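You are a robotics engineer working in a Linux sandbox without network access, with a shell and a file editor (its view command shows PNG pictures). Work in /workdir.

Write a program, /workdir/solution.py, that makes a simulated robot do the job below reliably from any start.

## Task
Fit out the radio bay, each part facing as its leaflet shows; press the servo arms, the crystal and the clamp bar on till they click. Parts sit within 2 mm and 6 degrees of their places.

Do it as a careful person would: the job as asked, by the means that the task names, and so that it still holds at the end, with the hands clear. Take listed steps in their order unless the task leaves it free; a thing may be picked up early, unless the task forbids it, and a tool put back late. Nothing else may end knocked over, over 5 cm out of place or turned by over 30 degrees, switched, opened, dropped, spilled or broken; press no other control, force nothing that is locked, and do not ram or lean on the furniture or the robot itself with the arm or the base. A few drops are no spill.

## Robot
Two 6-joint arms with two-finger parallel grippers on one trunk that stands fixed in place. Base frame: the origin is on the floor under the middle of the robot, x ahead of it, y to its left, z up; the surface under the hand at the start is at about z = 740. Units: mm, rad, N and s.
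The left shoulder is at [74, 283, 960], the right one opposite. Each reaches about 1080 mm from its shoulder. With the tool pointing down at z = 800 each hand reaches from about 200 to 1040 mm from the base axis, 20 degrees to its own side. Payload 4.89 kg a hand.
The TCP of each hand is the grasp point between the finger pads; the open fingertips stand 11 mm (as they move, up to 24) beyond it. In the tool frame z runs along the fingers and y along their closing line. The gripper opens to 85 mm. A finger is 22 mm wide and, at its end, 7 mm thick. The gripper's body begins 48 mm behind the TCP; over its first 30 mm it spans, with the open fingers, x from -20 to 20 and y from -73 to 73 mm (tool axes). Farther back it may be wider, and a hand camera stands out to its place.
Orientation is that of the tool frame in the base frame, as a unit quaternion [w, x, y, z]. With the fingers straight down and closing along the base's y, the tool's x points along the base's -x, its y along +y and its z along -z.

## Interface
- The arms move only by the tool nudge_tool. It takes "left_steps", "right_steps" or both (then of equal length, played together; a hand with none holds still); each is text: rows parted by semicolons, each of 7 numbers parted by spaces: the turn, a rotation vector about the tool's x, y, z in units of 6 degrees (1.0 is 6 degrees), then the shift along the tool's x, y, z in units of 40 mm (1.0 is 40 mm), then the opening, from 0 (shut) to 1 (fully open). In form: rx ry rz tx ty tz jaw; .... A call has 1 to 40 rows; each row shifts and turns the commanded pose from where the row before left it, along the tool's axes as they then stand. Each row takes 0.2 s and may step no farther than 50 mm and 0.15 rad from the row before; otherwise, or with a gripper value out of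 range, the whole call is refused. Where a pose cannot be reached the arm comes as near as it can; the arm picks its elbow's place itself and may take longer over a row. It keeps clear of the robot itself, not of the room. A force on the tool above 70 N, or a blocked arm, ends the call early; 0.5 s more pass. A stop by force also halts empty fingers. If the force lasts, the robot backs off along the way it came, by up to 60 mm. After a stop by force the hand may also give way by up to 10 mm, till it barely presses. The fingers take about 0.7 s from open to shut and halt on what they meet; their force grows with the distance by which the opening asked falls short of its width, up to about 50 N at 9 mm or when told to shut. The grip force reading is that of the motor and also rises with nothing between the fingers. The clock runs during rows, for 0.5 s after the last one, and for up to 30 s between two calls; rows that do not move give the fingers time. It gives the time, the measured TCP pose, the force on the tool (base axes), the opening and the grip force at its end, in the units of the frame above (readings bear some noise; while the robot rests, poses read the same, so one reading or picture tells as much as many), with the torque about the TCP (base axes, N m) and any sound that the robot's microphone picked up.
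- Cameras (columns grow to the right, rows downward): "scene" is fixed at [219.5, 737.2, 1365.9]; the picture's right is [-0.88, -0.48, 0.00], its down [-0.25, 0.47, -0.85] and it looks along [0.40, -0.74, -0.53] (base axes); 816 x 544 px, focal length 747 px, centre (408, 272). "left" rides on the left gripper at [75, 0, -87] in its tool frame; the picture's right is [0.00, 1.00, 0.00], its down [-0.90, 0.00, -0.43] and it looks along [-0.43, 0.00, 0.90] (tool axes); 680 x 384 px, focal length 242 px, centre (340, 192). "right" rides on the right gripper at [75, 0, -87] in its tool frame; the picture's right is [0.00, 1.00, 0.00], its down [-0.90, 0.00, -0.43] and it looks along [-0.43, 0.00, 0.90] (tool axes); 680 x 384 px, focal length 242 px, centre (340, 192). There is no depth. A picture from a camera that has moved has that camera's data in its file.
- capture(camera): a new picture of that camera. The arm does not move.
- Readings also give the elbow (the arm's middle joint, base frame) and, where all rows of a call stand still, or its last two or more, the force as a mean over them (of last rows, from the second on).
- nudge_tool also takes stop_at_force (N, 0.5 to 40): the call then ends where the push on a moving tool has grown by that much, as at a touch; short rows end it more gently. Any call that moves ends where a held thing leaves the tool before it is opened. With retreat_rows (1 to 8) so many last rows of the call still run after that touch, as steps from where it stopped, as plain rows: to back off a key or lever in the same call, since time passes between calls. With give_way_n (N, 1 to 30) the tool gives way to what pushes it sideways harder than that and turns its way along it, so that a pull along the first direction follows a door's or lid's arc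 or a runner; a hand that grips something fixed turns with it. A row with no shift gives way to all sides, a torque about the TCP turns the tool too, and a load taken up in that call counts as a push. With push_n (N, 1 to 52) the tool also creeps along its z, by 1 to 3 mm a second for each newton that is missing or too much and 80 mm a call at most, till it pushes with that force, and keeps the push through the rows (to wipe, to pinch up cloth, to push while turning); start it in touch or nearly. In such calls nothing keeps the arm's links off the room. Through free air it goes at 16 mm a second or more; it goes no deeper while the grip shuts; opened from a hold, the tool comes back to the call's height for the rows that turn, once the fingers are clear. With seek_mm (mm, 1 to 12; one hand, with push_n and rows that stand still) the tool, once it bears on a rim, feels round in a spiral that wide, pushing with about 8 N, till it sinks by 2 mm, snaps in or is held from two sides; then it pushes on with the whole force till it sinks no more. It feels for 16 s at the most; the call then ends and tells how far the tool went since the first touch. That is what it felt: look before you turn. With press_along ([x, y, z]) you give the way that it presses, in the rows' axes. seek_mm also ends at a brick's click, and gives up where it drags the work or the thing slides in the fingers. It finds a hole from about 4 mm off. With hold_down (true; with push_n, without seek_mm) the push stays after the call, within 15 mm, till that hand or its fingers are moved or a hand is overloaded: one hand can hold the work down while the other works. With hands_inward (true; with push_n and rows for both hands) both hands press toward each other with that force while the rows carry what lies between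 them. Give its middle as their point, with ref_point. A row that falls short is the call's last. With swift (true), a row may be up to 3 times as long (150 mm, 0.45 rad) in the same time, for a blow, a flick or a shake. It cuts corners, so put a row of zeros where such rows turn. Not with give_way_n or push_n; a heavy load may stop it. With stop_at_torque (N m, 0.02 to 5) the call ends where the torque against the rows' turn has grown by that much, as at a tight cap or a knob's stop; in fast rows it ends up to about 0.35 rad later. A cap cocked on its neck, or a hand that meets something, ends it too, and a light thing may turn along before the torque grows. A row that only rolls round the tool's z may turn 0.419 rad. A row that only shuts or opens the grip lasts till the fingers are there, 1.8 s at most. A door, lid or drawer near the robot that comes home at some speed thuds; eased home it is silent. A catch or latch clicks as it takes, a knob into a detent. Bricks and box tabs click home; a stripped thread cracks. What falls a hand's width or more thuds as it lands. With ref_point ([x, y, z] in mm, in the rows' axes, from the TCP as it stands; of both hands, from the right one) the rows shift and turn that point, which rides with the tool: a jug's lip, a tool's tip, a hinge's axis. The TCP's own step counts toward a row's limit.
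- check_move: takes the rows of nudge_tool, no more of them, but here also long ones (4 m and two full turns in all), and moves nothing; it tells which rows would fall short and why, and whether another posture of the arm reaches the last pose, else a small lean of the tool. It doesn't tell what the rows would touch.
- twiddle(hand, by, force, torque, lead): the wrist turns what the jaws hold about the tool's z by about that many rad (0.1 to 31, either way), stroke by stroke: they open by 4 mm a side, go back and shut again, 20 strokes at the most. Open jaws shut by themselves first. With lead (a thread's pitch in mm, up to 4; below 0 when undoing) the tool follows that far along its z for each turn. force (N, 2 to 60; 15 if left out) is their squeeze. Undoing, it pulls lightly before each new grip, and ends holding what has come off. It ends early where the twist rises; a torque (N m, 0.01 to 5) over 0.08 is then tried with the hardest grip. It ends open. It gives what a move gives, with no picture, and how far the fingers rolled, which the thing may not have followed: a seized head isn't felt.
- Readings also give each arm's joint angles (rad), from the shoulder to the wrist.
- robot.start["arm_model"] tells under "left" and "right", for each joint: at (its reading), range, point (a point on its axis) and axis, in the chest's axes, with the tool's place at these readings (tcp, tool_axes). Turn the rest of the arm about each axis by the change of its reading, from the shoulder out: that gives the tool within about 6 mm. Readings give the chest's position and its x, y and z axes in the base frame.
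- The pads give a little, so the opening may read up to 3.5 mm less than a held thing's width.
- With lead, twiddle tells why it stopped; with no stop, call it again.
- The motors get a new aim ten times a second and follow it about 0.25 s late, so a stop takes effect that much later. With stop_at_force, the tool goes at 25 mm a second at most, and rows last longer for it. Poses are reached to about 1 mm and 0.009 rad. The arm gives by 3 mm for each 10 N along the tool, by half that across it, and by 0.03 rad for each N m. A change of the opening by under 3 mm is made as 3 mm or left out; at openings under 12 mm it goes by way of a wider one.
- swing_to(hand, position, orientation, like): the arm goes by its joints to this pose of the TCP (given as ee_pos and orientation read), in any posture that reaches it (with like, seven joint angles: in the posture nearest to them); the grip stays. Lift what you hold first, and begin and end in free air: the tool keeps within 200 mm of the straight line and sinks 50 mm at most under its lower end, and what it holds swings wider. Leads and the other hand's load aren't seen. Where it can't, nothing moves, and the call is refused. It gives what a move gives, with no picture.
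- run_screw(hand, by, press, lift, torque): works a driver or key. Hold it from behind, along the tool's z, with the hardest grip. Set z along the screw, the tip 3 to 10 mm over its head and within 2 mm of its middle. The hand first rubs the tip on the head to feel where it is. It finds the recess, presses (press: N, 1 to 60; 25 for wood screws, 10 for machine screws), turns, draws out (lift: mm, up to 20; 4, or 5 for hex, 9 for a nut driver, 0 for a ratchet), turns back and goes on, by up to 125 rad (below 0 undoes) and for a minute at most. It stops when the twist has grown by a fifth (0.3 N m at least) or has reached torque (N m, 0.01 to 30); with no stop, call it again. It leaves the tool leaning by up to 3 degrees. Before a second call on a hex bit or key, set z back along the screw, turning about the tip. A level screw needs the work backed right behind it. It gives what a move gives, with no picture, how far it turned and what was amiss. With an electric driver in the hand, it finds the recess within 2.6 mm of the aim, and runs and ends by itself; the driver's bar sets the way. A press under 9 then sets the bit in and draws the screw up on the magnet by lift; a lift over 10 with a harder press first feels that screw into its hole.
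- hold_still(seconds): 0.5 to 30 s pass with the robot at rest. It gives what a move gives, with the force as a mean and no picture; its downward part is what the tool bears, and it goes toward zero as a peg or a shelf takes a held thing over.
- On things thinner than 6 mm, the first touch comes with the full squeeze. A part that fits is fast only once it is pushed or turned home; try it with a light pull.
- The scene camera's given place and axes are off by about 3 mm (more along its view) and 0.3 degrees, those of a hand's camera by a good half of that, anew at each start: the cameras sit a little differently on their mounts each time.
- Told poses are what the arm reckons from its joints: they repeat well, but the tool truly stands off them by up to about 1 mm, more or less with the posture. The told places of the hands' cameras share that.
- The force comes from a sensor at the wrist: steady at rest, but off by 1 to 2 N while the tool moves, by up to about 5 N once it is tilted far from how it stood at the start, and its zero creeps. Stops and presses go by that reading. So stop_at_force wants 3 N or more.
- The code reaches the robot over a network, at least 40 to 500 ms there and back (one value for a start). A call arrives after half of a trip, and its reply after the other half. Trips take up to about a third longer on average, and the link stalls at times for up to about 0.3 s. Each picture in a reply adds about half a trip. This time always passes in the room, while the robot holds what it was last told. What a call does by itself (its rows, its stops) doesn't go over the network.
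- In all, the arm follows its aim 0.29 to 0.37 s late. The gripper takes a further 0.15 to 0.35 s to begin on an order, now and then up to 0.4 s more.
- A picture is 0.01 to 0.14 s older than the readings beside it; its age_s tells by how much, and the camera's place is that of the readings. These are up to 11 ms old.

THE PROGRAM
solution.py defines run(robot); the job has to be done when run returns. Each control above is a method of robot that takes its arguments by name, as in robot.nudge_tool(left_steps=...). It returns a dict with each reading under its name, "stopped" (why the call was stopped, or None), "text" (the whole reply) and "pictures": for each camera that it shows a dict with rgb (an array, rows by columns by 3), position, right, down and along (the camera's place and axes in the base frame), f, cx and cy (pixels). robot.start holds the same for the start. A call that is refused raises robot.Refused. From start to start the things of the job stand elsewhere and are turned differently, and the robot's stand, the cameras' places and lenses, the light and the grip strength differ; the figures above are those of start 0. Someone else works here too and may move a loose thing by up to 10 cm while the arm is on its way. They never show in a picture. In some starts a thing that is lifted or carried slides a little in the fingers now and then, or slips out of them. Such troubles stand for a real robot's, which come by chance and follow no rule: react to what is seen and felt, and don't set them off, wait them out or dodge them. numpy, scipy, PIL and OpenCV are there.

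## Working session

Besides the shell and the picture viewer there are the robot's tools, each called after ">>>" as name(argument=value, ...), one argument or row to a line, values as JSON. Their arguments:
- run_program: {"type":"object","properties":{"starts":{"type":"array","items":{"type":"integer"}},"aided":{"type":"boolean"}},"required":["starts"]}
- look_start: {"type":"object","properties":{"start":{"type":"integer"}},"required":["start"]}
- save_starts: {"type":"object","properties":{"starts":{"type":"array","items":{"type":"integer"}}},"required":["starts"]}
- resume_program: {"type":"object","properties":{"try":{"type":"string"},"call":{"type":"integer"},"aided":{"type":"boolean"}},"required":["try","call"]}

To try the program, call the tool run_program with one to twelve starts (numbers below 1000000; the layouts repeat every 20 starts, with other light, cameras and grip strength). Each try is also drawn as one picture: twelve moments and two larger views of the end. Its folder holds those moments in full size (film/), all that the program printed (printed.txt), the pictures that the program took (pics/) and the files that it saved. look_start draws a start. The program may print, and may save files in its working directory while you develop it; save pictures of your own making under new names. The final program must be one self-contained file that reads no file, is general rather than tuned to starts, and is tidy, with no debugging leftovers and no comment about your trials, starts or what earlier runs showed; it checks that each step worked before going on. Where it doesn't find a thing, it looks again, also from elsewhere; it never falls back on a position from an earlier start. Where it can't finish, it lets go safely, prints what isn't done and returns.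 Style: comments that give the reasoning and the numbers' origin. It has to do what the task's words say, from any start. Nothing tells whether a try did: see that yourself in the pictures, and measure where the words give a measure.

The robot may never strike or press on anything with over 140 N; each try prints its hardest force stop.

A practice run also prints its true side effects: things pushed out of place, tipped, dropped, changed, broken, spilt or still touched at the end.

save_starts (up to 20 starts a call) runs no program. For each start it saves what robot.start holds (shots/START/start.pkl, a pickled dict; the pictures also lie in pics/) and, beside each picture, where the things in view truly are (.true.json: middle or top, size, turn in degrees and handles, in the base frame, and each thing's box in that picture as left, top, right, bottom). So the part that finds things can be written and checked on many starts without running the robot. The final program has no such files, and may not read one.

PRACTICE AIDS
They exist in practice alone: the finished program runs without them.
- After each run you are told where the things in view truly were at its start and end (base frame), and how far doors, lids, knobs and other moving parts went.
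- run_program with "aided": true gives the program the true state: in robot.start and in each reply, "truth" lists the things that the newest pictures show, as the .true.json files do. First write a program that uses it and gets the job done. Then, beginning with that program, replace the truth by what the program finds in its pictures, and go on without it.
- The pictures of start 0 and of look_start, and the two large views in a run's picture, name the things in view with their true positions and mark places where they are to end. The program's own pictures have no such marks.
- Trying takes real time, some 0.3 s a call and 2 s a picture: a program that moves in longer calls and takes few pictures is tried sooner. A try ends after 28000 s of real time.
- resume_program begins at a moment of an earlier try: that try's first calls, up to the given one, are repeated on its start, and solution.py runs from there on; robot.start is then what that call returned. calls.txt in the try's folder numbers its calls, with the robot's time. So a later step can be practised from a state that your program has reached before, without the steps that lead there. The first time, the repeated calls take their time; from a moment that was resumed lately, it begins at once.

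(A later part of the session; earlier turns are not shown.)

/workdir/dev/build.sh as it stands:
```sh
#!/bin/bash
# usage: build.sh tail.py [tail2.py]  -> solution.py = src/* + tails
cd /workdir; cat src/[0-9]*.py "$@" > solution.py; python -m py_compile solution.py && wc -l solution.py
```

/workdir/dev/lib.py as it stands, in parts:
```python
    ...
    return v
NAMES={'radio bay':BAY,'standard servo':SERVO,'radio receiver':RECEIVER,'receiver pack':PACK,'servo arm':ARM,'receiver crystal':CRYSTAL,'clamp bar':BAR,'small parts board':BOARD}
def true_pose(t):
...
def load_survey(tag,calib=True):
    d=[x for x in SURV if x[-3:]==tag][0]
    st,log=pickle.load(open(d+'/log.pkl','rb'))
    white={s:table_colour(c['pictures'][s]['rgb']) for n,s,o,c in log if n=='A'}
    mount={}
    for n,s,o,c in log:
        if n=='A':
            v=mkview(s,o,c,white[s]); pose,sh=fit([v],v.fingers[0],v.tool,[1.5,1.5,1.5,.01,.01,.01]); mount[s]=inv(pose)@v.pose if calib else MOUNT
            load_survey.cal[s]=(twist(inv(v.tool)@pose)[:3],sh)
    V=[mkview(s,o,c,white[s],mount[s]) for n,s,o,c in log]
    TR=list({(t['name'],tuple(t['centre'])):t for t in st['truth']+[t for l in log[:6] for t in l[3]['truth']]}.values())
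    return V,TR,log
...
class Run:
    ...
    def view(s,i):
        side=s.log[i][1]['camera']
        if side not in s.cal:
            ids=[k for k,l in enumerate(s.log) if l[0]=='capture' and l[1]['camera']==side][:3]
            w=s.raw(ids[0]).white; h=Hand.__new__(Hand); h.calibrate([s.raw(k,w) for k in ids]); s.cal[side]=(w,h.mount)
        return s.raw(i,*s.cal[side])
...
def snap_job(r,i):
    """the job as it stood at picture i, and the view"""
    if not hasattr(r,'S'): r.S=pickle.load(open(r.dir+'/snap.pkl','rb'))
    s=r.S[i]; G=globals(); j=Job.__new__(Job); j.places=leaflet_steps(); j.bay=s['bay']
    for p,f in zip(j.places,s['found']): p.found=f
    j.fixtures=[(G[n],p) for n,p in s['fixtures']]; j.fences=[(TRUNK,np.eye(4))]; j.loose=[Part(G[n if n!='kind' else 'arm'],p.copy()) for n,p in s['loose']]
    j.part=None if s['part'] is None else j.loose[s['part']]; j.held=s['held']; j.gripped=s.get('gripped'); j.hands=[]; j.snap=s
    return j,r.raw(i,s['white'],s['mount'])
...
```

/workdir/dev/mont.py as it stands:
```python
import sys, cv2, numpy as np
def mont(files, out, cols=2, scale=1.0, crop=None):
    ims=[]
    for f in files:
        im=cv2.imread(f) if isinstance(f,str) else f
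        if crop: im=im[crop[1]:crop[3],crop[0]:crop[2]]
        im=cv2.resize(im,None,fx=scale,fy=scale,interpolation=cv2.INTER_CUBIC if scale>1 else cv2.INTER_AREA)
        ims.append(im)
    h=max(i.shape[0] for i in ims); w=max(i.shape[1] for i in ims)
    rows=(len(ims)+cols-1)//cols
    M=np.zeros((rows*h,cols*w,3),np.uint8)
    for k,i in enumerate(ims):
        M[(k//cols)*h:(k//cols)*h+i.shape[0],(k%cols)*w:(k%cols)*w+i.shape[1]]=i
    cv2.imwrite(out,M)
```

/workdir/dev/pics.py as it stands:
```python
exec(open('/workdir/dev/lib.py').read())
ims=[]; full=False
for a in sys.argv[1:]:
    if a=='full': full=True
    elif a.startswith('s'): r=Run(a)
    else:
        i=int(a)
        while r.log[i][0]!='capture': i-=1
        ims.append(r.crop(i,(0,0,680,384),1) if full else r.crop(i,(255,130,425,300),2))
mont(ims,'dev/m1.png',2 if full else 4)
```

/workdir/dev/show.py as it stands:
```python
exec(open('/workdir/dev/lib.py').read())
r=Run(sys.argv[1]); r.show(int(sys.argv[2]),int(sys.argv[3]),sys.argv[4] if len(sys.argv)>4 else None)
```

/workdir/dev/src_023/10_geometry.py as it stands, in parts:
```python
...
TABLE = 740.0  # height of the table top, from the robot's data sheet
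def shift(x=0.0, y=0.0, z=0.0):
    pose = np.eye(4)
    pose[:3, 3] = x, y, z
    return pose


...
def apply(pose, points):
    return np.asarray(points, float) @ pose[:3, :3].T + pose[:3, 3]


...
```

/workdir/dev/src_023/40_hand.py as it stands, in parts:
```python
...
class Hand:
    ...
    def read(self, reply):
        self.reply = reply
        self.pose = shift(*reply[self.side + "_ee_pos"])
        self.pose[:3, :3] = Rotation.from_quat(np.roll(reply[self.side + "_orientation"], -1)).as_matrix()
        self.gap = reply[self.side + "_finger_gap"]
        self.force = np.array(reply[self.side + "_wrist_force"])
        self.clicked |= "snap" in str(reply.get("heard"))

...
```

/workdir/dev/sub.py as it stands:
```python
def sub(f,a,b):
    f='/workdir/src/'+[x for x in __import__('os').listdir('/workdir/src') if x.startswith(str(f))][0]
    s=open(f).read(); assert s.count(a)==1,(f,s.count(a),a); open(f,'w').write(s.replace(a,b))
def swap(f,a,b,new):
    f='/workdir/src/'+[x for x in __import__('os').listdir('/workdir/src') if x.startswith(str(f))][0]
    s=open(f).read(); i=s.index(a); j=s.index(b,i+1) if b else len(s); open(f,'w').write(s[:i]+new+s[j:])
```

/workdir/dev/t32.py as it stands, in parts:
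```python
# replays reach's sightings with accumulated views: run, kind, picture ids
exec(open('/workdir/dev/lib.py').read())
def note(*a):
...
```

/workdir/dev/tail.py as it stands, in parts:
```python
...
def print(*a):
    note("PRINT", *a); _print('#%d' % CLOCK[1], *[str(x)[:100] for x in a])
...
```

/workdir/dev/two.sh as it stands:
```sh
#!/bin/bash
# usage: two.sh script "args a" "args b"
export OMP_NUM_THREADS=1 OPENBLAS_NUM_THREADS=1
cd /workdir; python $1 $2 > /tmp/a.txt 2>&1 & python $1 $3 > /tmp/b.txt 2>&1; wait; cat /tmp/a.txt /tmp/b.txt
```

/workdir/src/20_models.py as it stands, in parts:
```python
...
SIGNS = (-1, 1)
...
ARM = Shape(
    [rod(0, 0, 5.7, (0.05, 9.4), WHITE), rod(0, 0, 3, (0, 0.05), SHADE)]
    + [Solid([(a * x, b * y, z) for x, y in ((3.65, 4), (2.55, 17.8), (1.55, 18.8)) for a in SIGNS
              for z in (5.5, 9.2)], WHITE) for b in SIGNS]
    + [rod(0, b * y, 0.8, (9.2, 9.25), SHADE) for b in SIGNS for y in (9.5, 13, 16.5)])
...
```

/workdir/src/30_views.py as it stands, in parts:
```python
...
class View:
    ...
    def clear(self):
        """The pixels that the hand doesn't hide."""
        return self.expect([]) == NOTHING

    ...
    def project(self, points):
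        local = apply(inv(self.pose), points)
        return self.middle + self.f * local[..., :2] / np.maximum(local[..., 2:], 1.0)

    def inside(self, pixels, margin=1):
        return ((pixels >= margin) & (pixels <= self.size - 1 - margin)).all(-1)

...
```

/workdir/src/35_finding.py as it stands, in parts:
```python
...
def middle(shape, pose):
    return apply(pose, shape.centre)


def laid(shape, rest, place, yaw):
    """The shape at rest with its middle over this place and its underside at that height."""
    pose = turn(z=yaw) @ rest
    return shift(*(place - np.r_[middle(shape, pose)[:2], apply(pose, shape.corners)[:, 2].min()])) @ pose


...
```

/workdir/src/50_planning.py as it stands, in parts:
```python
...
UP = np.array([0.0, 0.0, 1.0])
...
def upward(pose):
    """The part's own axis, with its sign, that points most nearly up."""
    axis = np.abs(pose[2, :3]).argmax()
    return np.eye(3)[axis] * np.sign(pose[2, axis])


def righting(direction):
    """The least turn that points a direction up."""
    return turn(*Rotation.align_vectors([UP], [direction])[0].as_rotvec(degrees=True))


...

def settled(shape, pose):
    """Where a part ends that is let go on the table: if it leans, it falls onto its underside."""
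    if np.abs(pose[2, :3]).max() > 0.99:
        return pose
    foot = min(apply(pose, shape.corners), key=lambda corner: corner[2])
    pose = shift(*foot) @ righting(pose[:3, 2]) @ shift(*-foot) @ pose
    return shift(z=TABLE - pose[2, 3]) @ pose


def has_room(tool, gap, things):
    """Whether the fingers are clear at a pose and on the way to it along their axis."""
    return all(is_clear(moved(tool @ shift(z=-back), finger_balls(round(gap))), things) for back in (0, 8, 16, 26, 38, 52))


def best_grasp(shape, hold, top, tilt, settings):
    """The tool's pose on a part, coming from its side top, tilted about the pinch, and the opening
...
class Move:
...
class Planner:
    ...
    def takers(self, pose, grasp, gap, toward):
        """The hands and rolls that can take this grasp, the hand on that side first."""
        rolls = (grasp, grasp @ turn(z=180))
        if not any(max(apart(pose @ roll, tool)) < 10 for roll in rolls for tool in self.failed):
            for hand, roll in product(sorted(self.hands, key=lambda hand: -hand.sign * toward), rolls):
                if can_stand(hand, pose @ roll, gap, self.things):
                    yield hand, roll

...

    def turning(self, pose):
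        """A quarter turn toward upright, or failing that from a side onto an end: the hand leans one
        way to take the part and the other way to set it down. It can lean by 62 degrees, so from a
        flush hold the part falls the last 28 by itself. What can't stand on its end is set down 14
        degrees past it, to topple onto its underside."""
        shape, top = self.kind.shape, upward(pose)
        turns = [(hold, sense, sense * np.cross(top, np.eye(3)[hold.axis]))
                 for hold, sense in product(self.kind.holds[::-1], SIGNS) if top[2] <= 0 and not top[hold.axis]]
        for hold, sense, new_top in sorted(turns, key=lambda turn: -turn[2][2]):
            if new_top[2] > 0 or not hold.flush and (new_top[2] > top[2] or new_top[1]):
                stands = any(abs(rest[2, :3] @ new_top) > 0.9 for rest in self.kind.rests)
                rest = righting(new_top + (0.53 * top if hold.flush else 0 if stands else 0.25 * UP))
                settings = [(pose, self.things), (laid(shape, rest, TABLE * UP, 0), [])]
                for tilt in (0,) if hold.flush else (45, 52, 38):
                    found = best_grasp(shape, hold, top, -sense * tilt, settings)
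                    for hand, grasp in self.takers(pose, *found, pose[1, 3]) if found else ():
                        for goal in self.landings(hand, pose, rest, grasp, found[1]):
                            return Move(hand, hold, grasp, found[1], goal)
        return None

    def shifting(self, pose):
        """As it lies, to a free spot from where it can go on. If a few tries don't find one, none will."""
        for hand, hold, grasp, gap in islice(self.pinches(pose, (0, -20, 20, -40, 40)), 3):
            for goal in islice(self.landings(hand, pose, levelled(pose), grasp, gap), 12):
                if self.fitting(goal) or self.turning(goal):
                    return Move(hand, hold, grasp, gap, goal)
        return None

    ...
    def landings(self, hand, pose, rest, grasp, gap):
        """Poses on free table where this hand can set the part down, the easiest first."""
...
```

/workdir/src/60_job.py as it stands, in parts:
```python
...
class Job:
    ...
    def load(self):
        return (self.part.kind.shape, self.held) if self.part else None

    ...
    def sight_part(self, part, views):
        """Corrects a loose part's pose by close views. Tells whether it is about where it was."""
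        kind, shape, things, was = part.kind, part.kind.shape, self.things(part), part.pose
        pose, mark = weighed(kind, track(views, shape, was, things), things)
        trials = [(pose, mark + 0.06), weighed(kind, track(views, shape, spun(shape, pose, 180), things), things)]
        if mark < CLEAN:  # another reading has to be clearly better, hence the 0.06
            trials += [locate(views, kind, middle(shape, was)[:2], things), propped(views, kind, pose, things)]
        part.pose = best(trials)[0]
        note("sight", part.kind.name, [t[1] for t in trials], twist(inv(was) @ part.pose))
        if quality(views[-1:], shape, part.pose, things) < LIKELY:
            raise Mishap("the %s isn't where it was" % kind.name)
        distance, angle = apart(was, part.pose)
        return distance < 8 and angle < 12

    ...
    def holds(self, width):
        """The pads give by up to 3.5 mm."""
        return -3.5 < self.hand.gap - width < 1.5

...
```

```bash
cd /workdir && export OMP_NUM_THREADS=1 OPENBLAS_NUM_THREADS=1 && cat > dev/t31.py <<'E'
exec(open('/workdir/dev/lib.py').read())
# outcomes of arm turns, by truth
for d in sorted(glob.glob('runs/%s_*'%sys.argv[1])):
    st,log=pickle.load(open(d+'/log.pkl','rb')); S=pickle.load(open(d+'/snap.pkl','rb'))
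    keys=sorted(S); out=[]
    for a,b in zip(keys,keys[1:]):
        s=S[a]; m=s['move']
        if not m or m['final'] or not m['width'] or b-a<7 or s['by']!='reach': continue
        g=m['goal']
        if np.abs(g[2,:3]).max()>0.99: continue
        ts=[t for k in keys[keys.index(b):][:1] for t in log[k][2].get('truth') or [] if t['name']=='servo arm']
        if not ts: out.append('%d ?'%a); continue
        t=min(ts,key=lambda t:np.linalg.norm(t['centre'][:2]-g[:2,3]))
        c=middle(ARM,settled(ARM,g)); u=-g[:2,2]/np.linalg.norm(g[:2,2]); dd=np.array(t['centre'][:2])-c[:2]
        out.append('%d %s->%d (%.0f,%.0f)'%(a,'tips' if m['width']>30 else 'over' if m['width']>10 else 'side',t['tilt'],dd@u,dd@[-u[1],u[0]]))
    print(d,out)
E
timeout 500 python dev/t31.py 024; grep -v "trial\|propped" runs/024_start254/notes.txt | cut -c1-170; grep -v "trial\|propped" runs/024_start255/notes.txt | cut -c1-170 | grep -B12 "where it was"
```

```text
runs/024_start253 ['69 over->0 (15,-4)', '135 tips->0 (1,-0)', '189 over->0 (13,-1)', '244 over->0 (20,-3)']
runs/024_start254 ['98 over->0 (13,0)', '187 side->90 (-26,37)']
runs/024_start255 ['57 over->0 (11,1)', '115 over->0 (12,0)', '182 side->0 (-4,-14)', '232 over->90 (23,-6)', '248 tips->0 (1,1)']
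runs/024_start256 ['44 over->0 (13,3)', '98 over->0 (12,2)', '191 over->0 (18,-4)']
#13 22s plan servo arm left True 23.40 [508.11 130.54 759.9 ] [ 0.  0. -1.] [0. 0. 0.]
#13 22s SLOW 49.82
#16 58s sight servo arm [0.80 0.74] [-0.17  0.55  0.    0.    0.    0.16]
#18 61s sight servo arm [0.83 0.78] [-0.09  0.17  0.    0.    0.   -0.07]
#21 66s held [0.72 0.69 0.68] [ 0.14 -0.12 -0.01] [-0.01 -0.08  0.16]
#22 68s PRINT Trouble: there is no clear way for the left hand.
#41 104s survey [[[512.00 201.00 760.00] [0.00 0.00 1.00]] [[510.00 166.00 760.00] [0.00 0.00 1.00]] [[379.00 -141.00 740.00] [0.00 0.00 1.00]]]
#41 104s plan servo arm right True 23.40 [ 379.21 -140.61  740.  ] [-0.  0. -1.] [0. 0. 0.]
#43 112s sight servo arm [0.74 0.68 0.68 0.00] [-0.63  0.02  0.    0.   -0.   -0.19]
#45 116s sight servo arm [0.76 0.70] [-0.21  0.02  0.    0.   -0.   -0.03]
#48 121s held [0.60 0.58 0.43] [ 0.17  0.04 -0.01] [-0.   -0.03  0.19]
#49 123s PRINT Trouble: there is no clear way for the right hand.
#68 155s survey [[[512.00 201.00 760.00] [0.00 0.00 1.00]] [[510.00 166.00 760.00] [0.00 0.00 1.00]] [[380.00 -142.00 740.00] [0.00 0.00 1.00]]]
#68 155s plan servo arm right True 23.40 [ 380.06 -142.06  740.  ] [-0.  0. -1.] [0. 0. 0.]
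#71 166s sight servo arm [0.76 0.69 0.70 0.00] [-0.69  0.44  0.    0.    0.   -0.39]
#73 171s sight servo arm [0.75 0.69 0.70 0.24] [-0.06 -0.11  0.    0.   -0.    0.12]
#76 177s held [0.57 0.53 0.51] [ 0.11 -0.01 -0.01] [-0.    0.03  0.03]
#80 186s DROP [ 380.4 -139.7  802. ]
#81 188s Trouble: dropped on purpose.
#94 207s survey [[[512.00 201.00 760.00] [0.00 0.00 1.00]] [[510.00 166.00 760.00] [0.00 0.00 1.00]] [[409.00 -72.00 749.00] [-0.00 -0.00 -1.00]]]
#94 207s plan servo arm left False 23.40 [408.58 -71.57 749.4 ] [-0.71 -0.02 -0.71] [ 380.   -135.44  756.9 ]
#96 226s sight servo arm [0.81 0.75] [-0.79  0.07 -0.    0.   -0.    0.66]
#98 232s sight servo arm [0.83 0.78] [ 0.16  0.48 -0.   -0.   -0.   -0.07]
#108 260s plan servo arm right True 23.40 [ 380.   -126.54  740.  ] [-0.  0. -1.] [0. 0. 0.]
#108 260s detour 0.36
#111 271s sight servo arm [0.76 0.70 0.70 0.00] [  1.45 -12.18   0.     0.    -0.     0.29]
#111 271s plan servo arm right True 23.40 [ 378.55 -114.36  740.  ] [-0. -0. -1.] [0. 0. 0.]
#113 273s sight servo arm [0.77 0.71] [-0.2  -0.04  0.    0.   -0.    0.22]
#115 277s sight servo arm [0.77 0.70] [-0.13 -0.08  0.    0.   -0.    0.23]
#118 282s held [0.63 0.41 0.46] [ 0.24 -0.02 -0.  ] [0.01 0.01 0.07]
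#122 292s DROP [ 380.  -139.9  802.1]
#123 293s Trouble: dropped on purpose.
#136 313s survey [[[512.00 201.00 760.00] [0.00 0.00 1.00]] [[510.00 165.00 760.00] [0.00 0.00 1.00]]]
#136 313s plan servo arm left True 23.40 [509.81 165.41 759.9 ] [-0.  0. -1.] [0. 0. 0.]
#136 313s SLOW 53.33
#138 345s sight servo arm [0.80 0.74] [-0.4   0.42  0.    0.    0.   -0.09]
#140 348s sight servo arm [0.83 0.77] [0.09 0.11 0.   0.   0.   0.02]
#143 352s held [0.70 0.67 0.67] [ 0.03 -0.17 -0.02] [-0.01 -0.04 -0.17]
#147 361s DROP [ 380.3 -139.6  801.8]
#148 362s Trouble: dropped on purpose.
#161 383s survey [[[512.00 201.00 760.00] [0.00 0.00 1.00]] [[378.00 -118.00 745.00] [-1.00 -0.00 -0.00]]]
#161 383s plan servo arm right False 49.60 [ 378.27 -118.39  745.21] [-0.19  0.03 -0.98] [ 380.   -137.8   742.63]
#161 383s SLOW 40.26
#163 417s sight servo arm [0.71 0.36 0.74 0.00] [-0.43 -0.17 -0.65  3.74 -3.31 10.39]
#165 422s sight servo arm [0.77 0.45] [-0.   -0.03 -0.09  0.56 -0.   -0.  ]
#168 429s PRINT Trouble: the fingers have missed the servo arm.
#182 451s survey [[[512.00 201.00 760.00] [0.00 0.00 1.00]] [[369.00 -170.00 749.00] [-0.00 -0.00 -1.00]] [[351.00 -92.00 744.00] [-1.00 -0.00 -0.00]]]
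#182 451s plan servo arm right False 21.40 [351.46 -92.13 744.13] [-0.35  0.44 -0.83] [384.56 -60.   756.9 ]
#185 492s sight servo arm [0.65 0.24 0.19 0.00] [-0.72 -4.58 -1.79  0.57 -0.11  0.06]
#187 498s sight servo arm [0.59 0.21 0.15 0.04] [-0.26 -1.23  0.17 -0.15  0.03 -0.01]
#196 522s plan servo arm left True 23.40 [393.46 -60.   740.  ] [ 0.  0. -1.] [0. 0. 0.]
#199 530s sight servo arm [0.07 0.01 0.00 0.00] [-12.5   12.06  -0.     0.    -0.    -5.84]
#199 530s PRINT Trouble: the servo arm isn't where it was.
#200 535s PRINT Not done: servo arm, servo arm, servo arm, receiver, crystal, pack, clamp bar, servo, servo, servo
#200 535s real 517.43 longest [53.33 137]
#66 164s plan servo arm left True 23.40 [409.52 170.48 740.  ] [-0.  0. -1.] [0. 0. 0.]
#68 168s sight servo arm [0.76 0.70] [-1.2  11.16  0.    0.    0.    5.02]
#68 168s plan servo arm left True 23.40 [418.26 163.44 740.  ] [ 0. -0. -1.] [0. 0. 0.]
#70 170s sight servo arm [0.80 0.73] [ 0.01 -0.06  0.    0.   -0.    0.15]
#72 174s sight servo arm [0.82 0.76] [-0.02  0.06  0.    0.    0.    0.1 ]
#75 179s held [0.64 0.48 0.61] [-0.02  0.21 -0.01] [ 0.   -0.   -0.27]
#79 187s DROP [500.3 200.5 802.4]
#80 189s Trouble: dropped on purpose.
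#93 210s survey [[[509.00 35.00 760.00] [0.00 0.00 1.00]] [[508.00 -0.00 760.00] [0.00 0.00 1.00]] [[482.00 114.00 746.00] [-1.00 -0.00 -0.00]]]
#93 210s plan servo arm right False 21.40 [481.67 114.36 745.7 ] [ 0.49 -0.37 -0.79] [504.56 200.   756.9 ]
#95 222s sight servo arm [0.79 0.54] [-0.    0.52 -0.17  1.54  0.    0.  ]
#97 227s sight servo arm [0.45 0.28 0.18 0.00] [0.   0.1  0.   0.04 0.   0.  ]
#97 227s PRINT Trouble: the servo arm isn't where it was.
```

```bash
cd /workdir && export OMP_NUM_THREADS=1 OPENBLAS_NUM_THREADS=1 && python dev/show.py start254 163 170 arm | grep -v "trial\|propp"; python dev/show.py start253 133 146 arm | grep -v "trial\|propp";python dev/show.py start255 246 258 arm | grep -v "trial\|propp"; python dev/pics.py start254 163 165 185 187 start255 95 97 246 248 start253 133 135 ; python - <<'E'
exec(open('/workdir/dev/lib.py').read())
r=Run('start254')
for i in range(124,137):
    if r.log[i][0]=='capture':
        v=r.view(i); p=v.project(np.array([369,-170,745.])); print(i,p, v.inside(p) and v.clear[int(p[1]),int(p[0])],[t['centre'] for t in r.log[i][2]['truth'] if t['name']=='servo arm'])
E
```

```text
163 look r true [379.0, -122.0, 746.0] yaw -170.0 tilt 90 intool [ -3.4   -0.36 119.69]
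       #163 417s sight servo arm [0.71 0.36 0.74 0.00] [-0.43 -0.17 -0.65  3.74 -3.31 10.39]
164 r rows 4 {'stop_at_': 8} -> [ 378.8 -124.8  805.3] F [-0.1  0.   0.1] gap 49.3 
165 look r true [379.0, -122.0, 746.0] yaw -170.0 tilt 90 intool [-2.93 -0.5  59.29]
       #165 422s sight servo arm [0.77 0.45] [-0.   -0.03 -0.09  0.56 -0.   -0.  ]
166 r rows 4 {'stop_at_': 6} -> [ 378.4 -124.9  769.1] F [-0.2 -0.1  0.3] gap 49.3 
167 r rows 1 {} -> [ 377.5 -124.8  773.4] F [-5.3 -1.2 12.7] gap 22.0 
168 r rows 1 {} -> [ 377.4 -124.8  773.2] F [-0.1  0.   0. ] gap 49.9 
       #168 429s PRINT Trouble: the fingers have missed the servo arm.
169 r rows 5 {} -> [ 376.5 -124.9  857.1] F [ 0.  -0.3 -0.6] gap 49.9 
133 look l true [363.0, 33.0, 746.0] yaw -124.0 tilt 90 intool [ -5.     0.8  111.22]
       #133 297s sight servo arm [0.84 0.54] [ 0.    0.07  0.62 -3.    0.    0.  ]
134 l rows 4 {'stop_at_': 8} -> [357.1  35.1 798.4] F [ 0.7  0.1 -0.1] gap 49.2 
135 look l true [363.0, 33.0, 746.0] yaw -124.0 tilt 90 intool [-6.27  1.15 52.39]
       #135 302s sight servo arm [0.83 0.52] [ 0.   -0.17  0.14 -0.72  0.    0.  ]
136 l rows 4 {'stop_at_': 6} -> [357.3  35.  763. ] F [0.4 0.  0.3] gap 49.2 
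137 l rows 1 {} -> [357.2  35.  763.2] F [ 0.7 -0.2  0.6] gap 37.6 
138 l rows 4 {} -> [356.9  35.1 777.8] F [ 0.  -0.2  0. ] gap 37.6 
139 l rows 20 {} -> [390.2   9.4 855.1] F [ 1.9 -3.7  1.6] gap 37.6 
140 l rows 4 {'stop_at_': 8} -> [389.7   8.8 775.6] F [ 2.  -4.4  2.6] gap 37.6 
141 l rows 7 {'stop_at_': 4} -> [389.7   9.  760.5] F [ 2.  -4.1  2.7] gap 37.6  7 (left hand): the force on the tool changed by as much as was asked; the commanded pose now li
142 l rows 1 {} -> [389.6   9.  760.5] F [ 1.4 -4.   2.3] gap 41.2 
143 l rows 1 {} -> [389.6   9.  760.5] F [ 1.6 -4.1  2.4] gap 47.2 
144 l rows 8 {} -> [514.5 135.4 854.3] F [ 1.9 -4.6  1.7] gap 47.2 
       #144 325s plan servo arm right True 23.40 [382.01   2.01 740.  ] [-0. -0. -1.] [0. 0. 0.]
145 l rows 16 {} -> [ 449.2  448.9 1050.7] F [ 0.  -0.5  0.6] gap 47.2 
246 look r true [421.0, 150.0, 746.0] yaw -68.0 tilt 90 intool [ -6.75  -1.13 109.2 ]
       #246 607s sight servo arm [0.81 0.50] [-0.    0.25 -0.28  0.89  0.   -0.  ]
247 r rows 4 {'stop_at_': 8} -> [414.5 148.9 797.7] F [-0.7 -0.4  0.1] gap 49.2 
248 look r true [421.0, 150.0, 746.0] yaw -68.0 tilt 90 intool [-6.6  -1.14 51.69]
       #248 611s sight servo arm [0.71 0.43 0.65 0.59] [ 0.    0.64 -0.22  2.62  0.   -0.  ]
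249 r rows 4 {'stop_at_': 6} -> [415.4 148.9 762.1] F [-0.4 -0.1 -0.2] gap 49.2 
250 r rows 1 {} -> [415.3 149.  762.6] F [-0.8 -1.1  2.2] gap 37.7 
251 r rows 4 {} -> [415.4 148.8 776.7] F [-1.1  0.5 -1.2] gap 37.7 
252 r rows 13 {} -> [ 392.  -199.8  855.8] F [-4.7 -0.5 -3.3] gap 37.7 
253 r rows 5 {'stop_at_': 8} -> [ 392.1 -199.6  775.6] F [-3.3 -1.  -2.9] gap 37.7 
254 r rows 7 {'stop_at_': 4} -> [ 392.5 -199.6  760.4] F [-4.5 -1.2 -2.5] gap 37.7  7 (right hand): the force on the tool changed by as much as was asked; the commanded pose now l
255 r rows 1 {} -> [ 392.5 -199.6  760.4] F [-4.3 -1.5 -3.3] gap 41.1 
256 r rows 1 {} -> [ 392.5 -199.6  760.5] F [-4.2 -1.4 -3.3] gap 47.4 
257 r rows 7 {} -> [ 568.2 -200.2  852.4] F [-3.5 -0.2 -2.9] gap 47.4 
       #257 636s plan servo arm right True 23.40 [ 382.84 -200.    740.  ] [-0.  0. -1.] [0. 0. 0.]
125 [341.39  51.  ] True [[512.0, 201.0, 765.0], [510.0, 166.0, 765.0], [370.0, -168.0, 745.0]]
127 [ 339.43 -371.71] False [[512.0, 201.0, 765.0], [510.0, 166.0, 765.0], [370.0, -168.0, 745.0]]
129 [ 154.73 -802.45] False [[512.0, 201.0, 765.0], [510.0, 166.0, 765.0], [370.0, -168.0, 745.0]]
132 [-13.78  50.76] False [[512.0, 201.0, 765.0], [510.0, 166.0, 765.0], [370.0, -168.0, 745.0]]
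134 [-250.35 -377.29] False [[512.0, 201.0, 765.0], [510.0, 166.0, 765.0], [370.0, -168.0, 745.0]]
136 [-935.45 -834.57] False [[512.0, 201.0, 765.0], [510.0, 166.0, 765.0], [370.0, -168.0, 745.0]]
```

View /workdir/dev/m1.png

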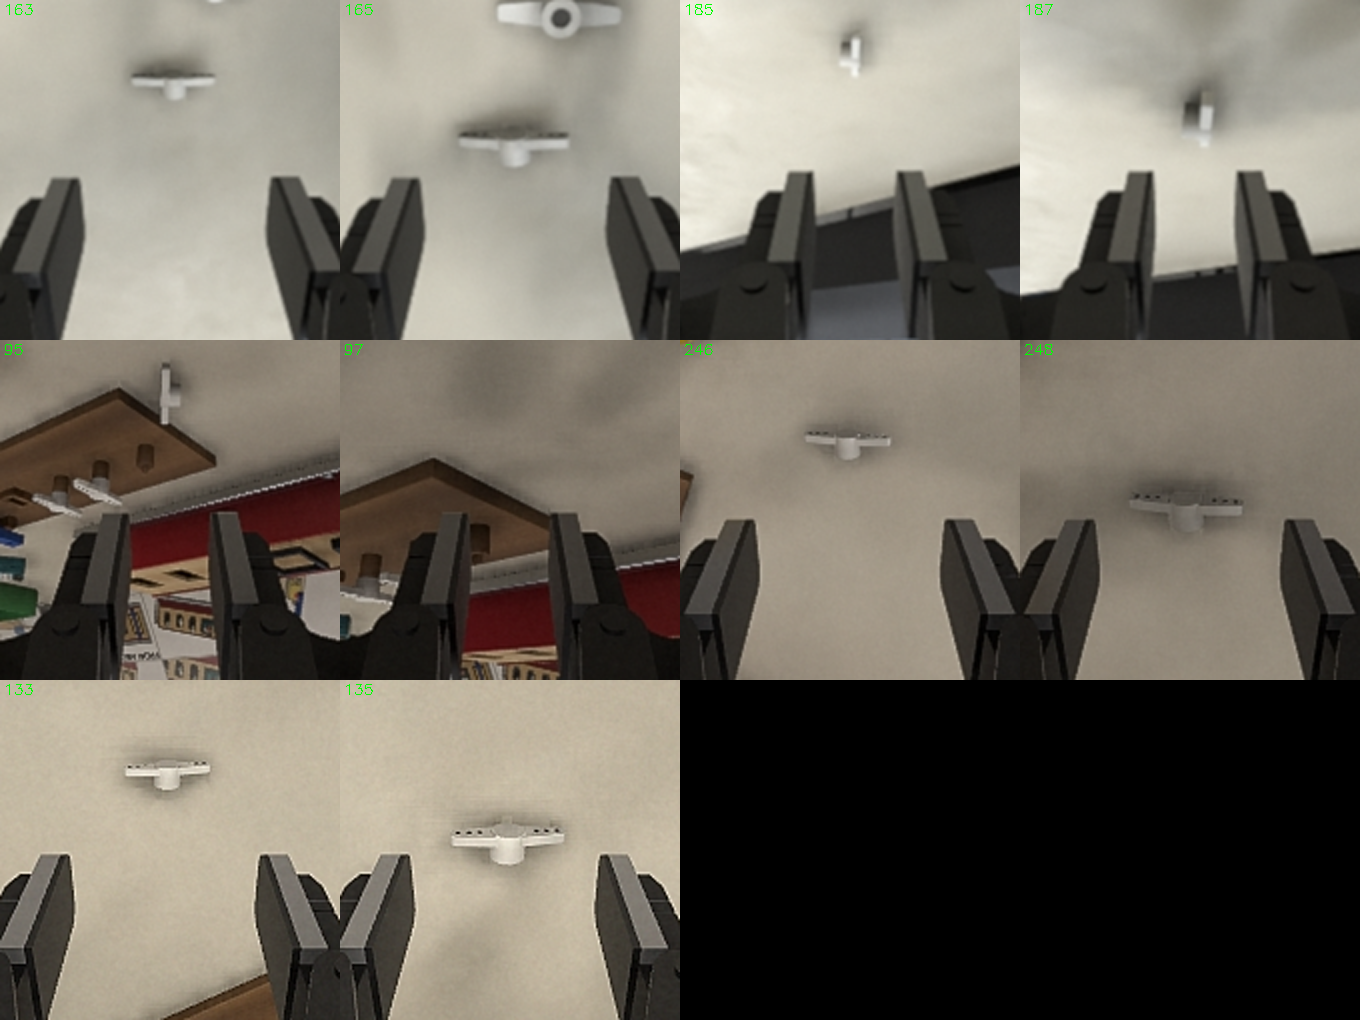

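```bash
cd /workdir && cat > /tmp/e.py <<'E'
exec(open('/workdir/dev/sub.py').read())
swap(50,'def settled','def has_room','''def settled(shape, pose):
    """Where a part ends that is let go on the table: if it leans, it falls onto its underside
    and skids on by about two thirds of the way."""
    if np.abs(pose[2, :3]).max() > 0.99:
        return pose
    foot = min(apply(pose, shape.corners), key=lambda corner: corner[2])
    pose = shift(*foot) @ righting(pose[:3, 2]) @ shift(*-foot) @ pose
    return laid(shape, pose, np.r_[(foot + 1.67 * (middle(shape, pose) - foot))[:2], TABLE], 0)


''')
swap(50,'    def turning','    def shifting','''    def turning(self, pose):
        """A quarter turn toward upright: the hand leans one way to take the part and the other way
        to set it down. It can lean by 62 degrees, so from a flush hold the part falls the last 28 by
        itself. What can't stand on its end is set down 14 degrees past it, to topple onto its
        underside; the bar, too long to be pinched at its ends, also goes from its side that way."""
        shape, top = self.kind.shape, upward(pose)
        for hold, sense in product(self.kind.holds[::-1], SIGNS):
            new_top = sense * np.cross(top, np.eye(3)[hold.axis])
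            helps = new_top[2] > 0 or new_top.any() and top[2] < 0 and not hold.flush or self.kind is bar and new_top[1]
            if helps and top[2] <= 0:
                stands = any(abs(rest[2, :3] @ new_top) > 0.9 for rest in self.kind.rests)
                rest = righting(new_top + (0.53 * top if hold.flush else 0 if stands else 0.25 * UP))
                settings = [(pose, self.things), (laid(shape, rest, TABLE * UP, 0), [])]
                for tilt in (0,) if hold.flush else (45, 52, 38):
                    found = best_grasp(shape, hold, top, -sense * tilt, settings)
                    for hand, grasp in self.takers(pose, *found, pose[1, 3]) if found else ():
                        for goal in self.landings(hand, pose, rest, grasp, found[1]):
                            return Move(hand, hold, grasp, found[1], goal)
        return None

''')
sub(60,"return distance < 8 and angle < 12","return distance < 8 and angle < 12 and np.linalg.norm(was[2, :3] - part.pose[2, :3]) < np.radians(4)")
E
python /tmp/e.py; timeout 570 dev/two.sh dev/t22.py "100 101 102 103 rt4" "110 111 112 113 114"
```

```text
100
    slow clamp bar drag45 l r45 l 4s 
    detours [np.float64(0.1), np.float64(0.1), np.float64(0.1), np.float64(0.2)] 18s
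101
    slow servo arm drag12 r l45 r 3s
    slow servo arm drag70 r 2s
    slow servo arm drag70 r 2s
    slow servo arm drag70 r l 3s
    FAIL clamp bar [654. -81.] up[-1  0  0] room -9: no way to t 3s
    slow clamp bar drag25 r 2s 
    detours [np.float64(0.1), np.float64(0.1)] 26s
102
    slow clamp bar drag45 l l45 l 2s 
    detours [np.float64(0.4), np.float64(0.1), np.float64(0.2)] 10s
103
    slow servo arm drag70 drag70 r r45 r 8s
    FAIL clamp bar [537.   2.] up[0 0 1] room -4: no way to t 3s
    FAIL clamp bar [585.   4.] up[ 0  0 -1] room 4: drag25 drag12 drag12 drag12 drag12 drag12 8s 
    detours [np.float64(0.4), np.float64(0.1), np.float64(0.1)] 48s
rt4
    slow servo drag70 l29 r 1s
    slow servo drag70 l16 l45 l 1s
    slow servo arm drag70 l45 l 2s
    slow servo arm drag70 r45 r 2s 
    detours [np.float64(0.2)] 15s
110
    slow servo arm drag70 l 2s 
    detours [np.float64(0.1)] 13s
111 
    detours [] 12s
112 
    detours [np.float64(0.4)] 11s
113
    slow servo arm drag25 r 2s 
    detours [np.float64(0.1), np.float64(0.1), np.float64(0.1), np.float64(0.2)] 11s
114 
    detours [np.float64(0.1), np.float64(0.1), np.float64(0.4), np.float64(0.4), np.float64(0.4), np.float64(0.4), np.float64(0.1)] 16s
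```

```bash
cd /workdir && dev/build.sh dev/tail.py
```

```text
1795 solution.py
```

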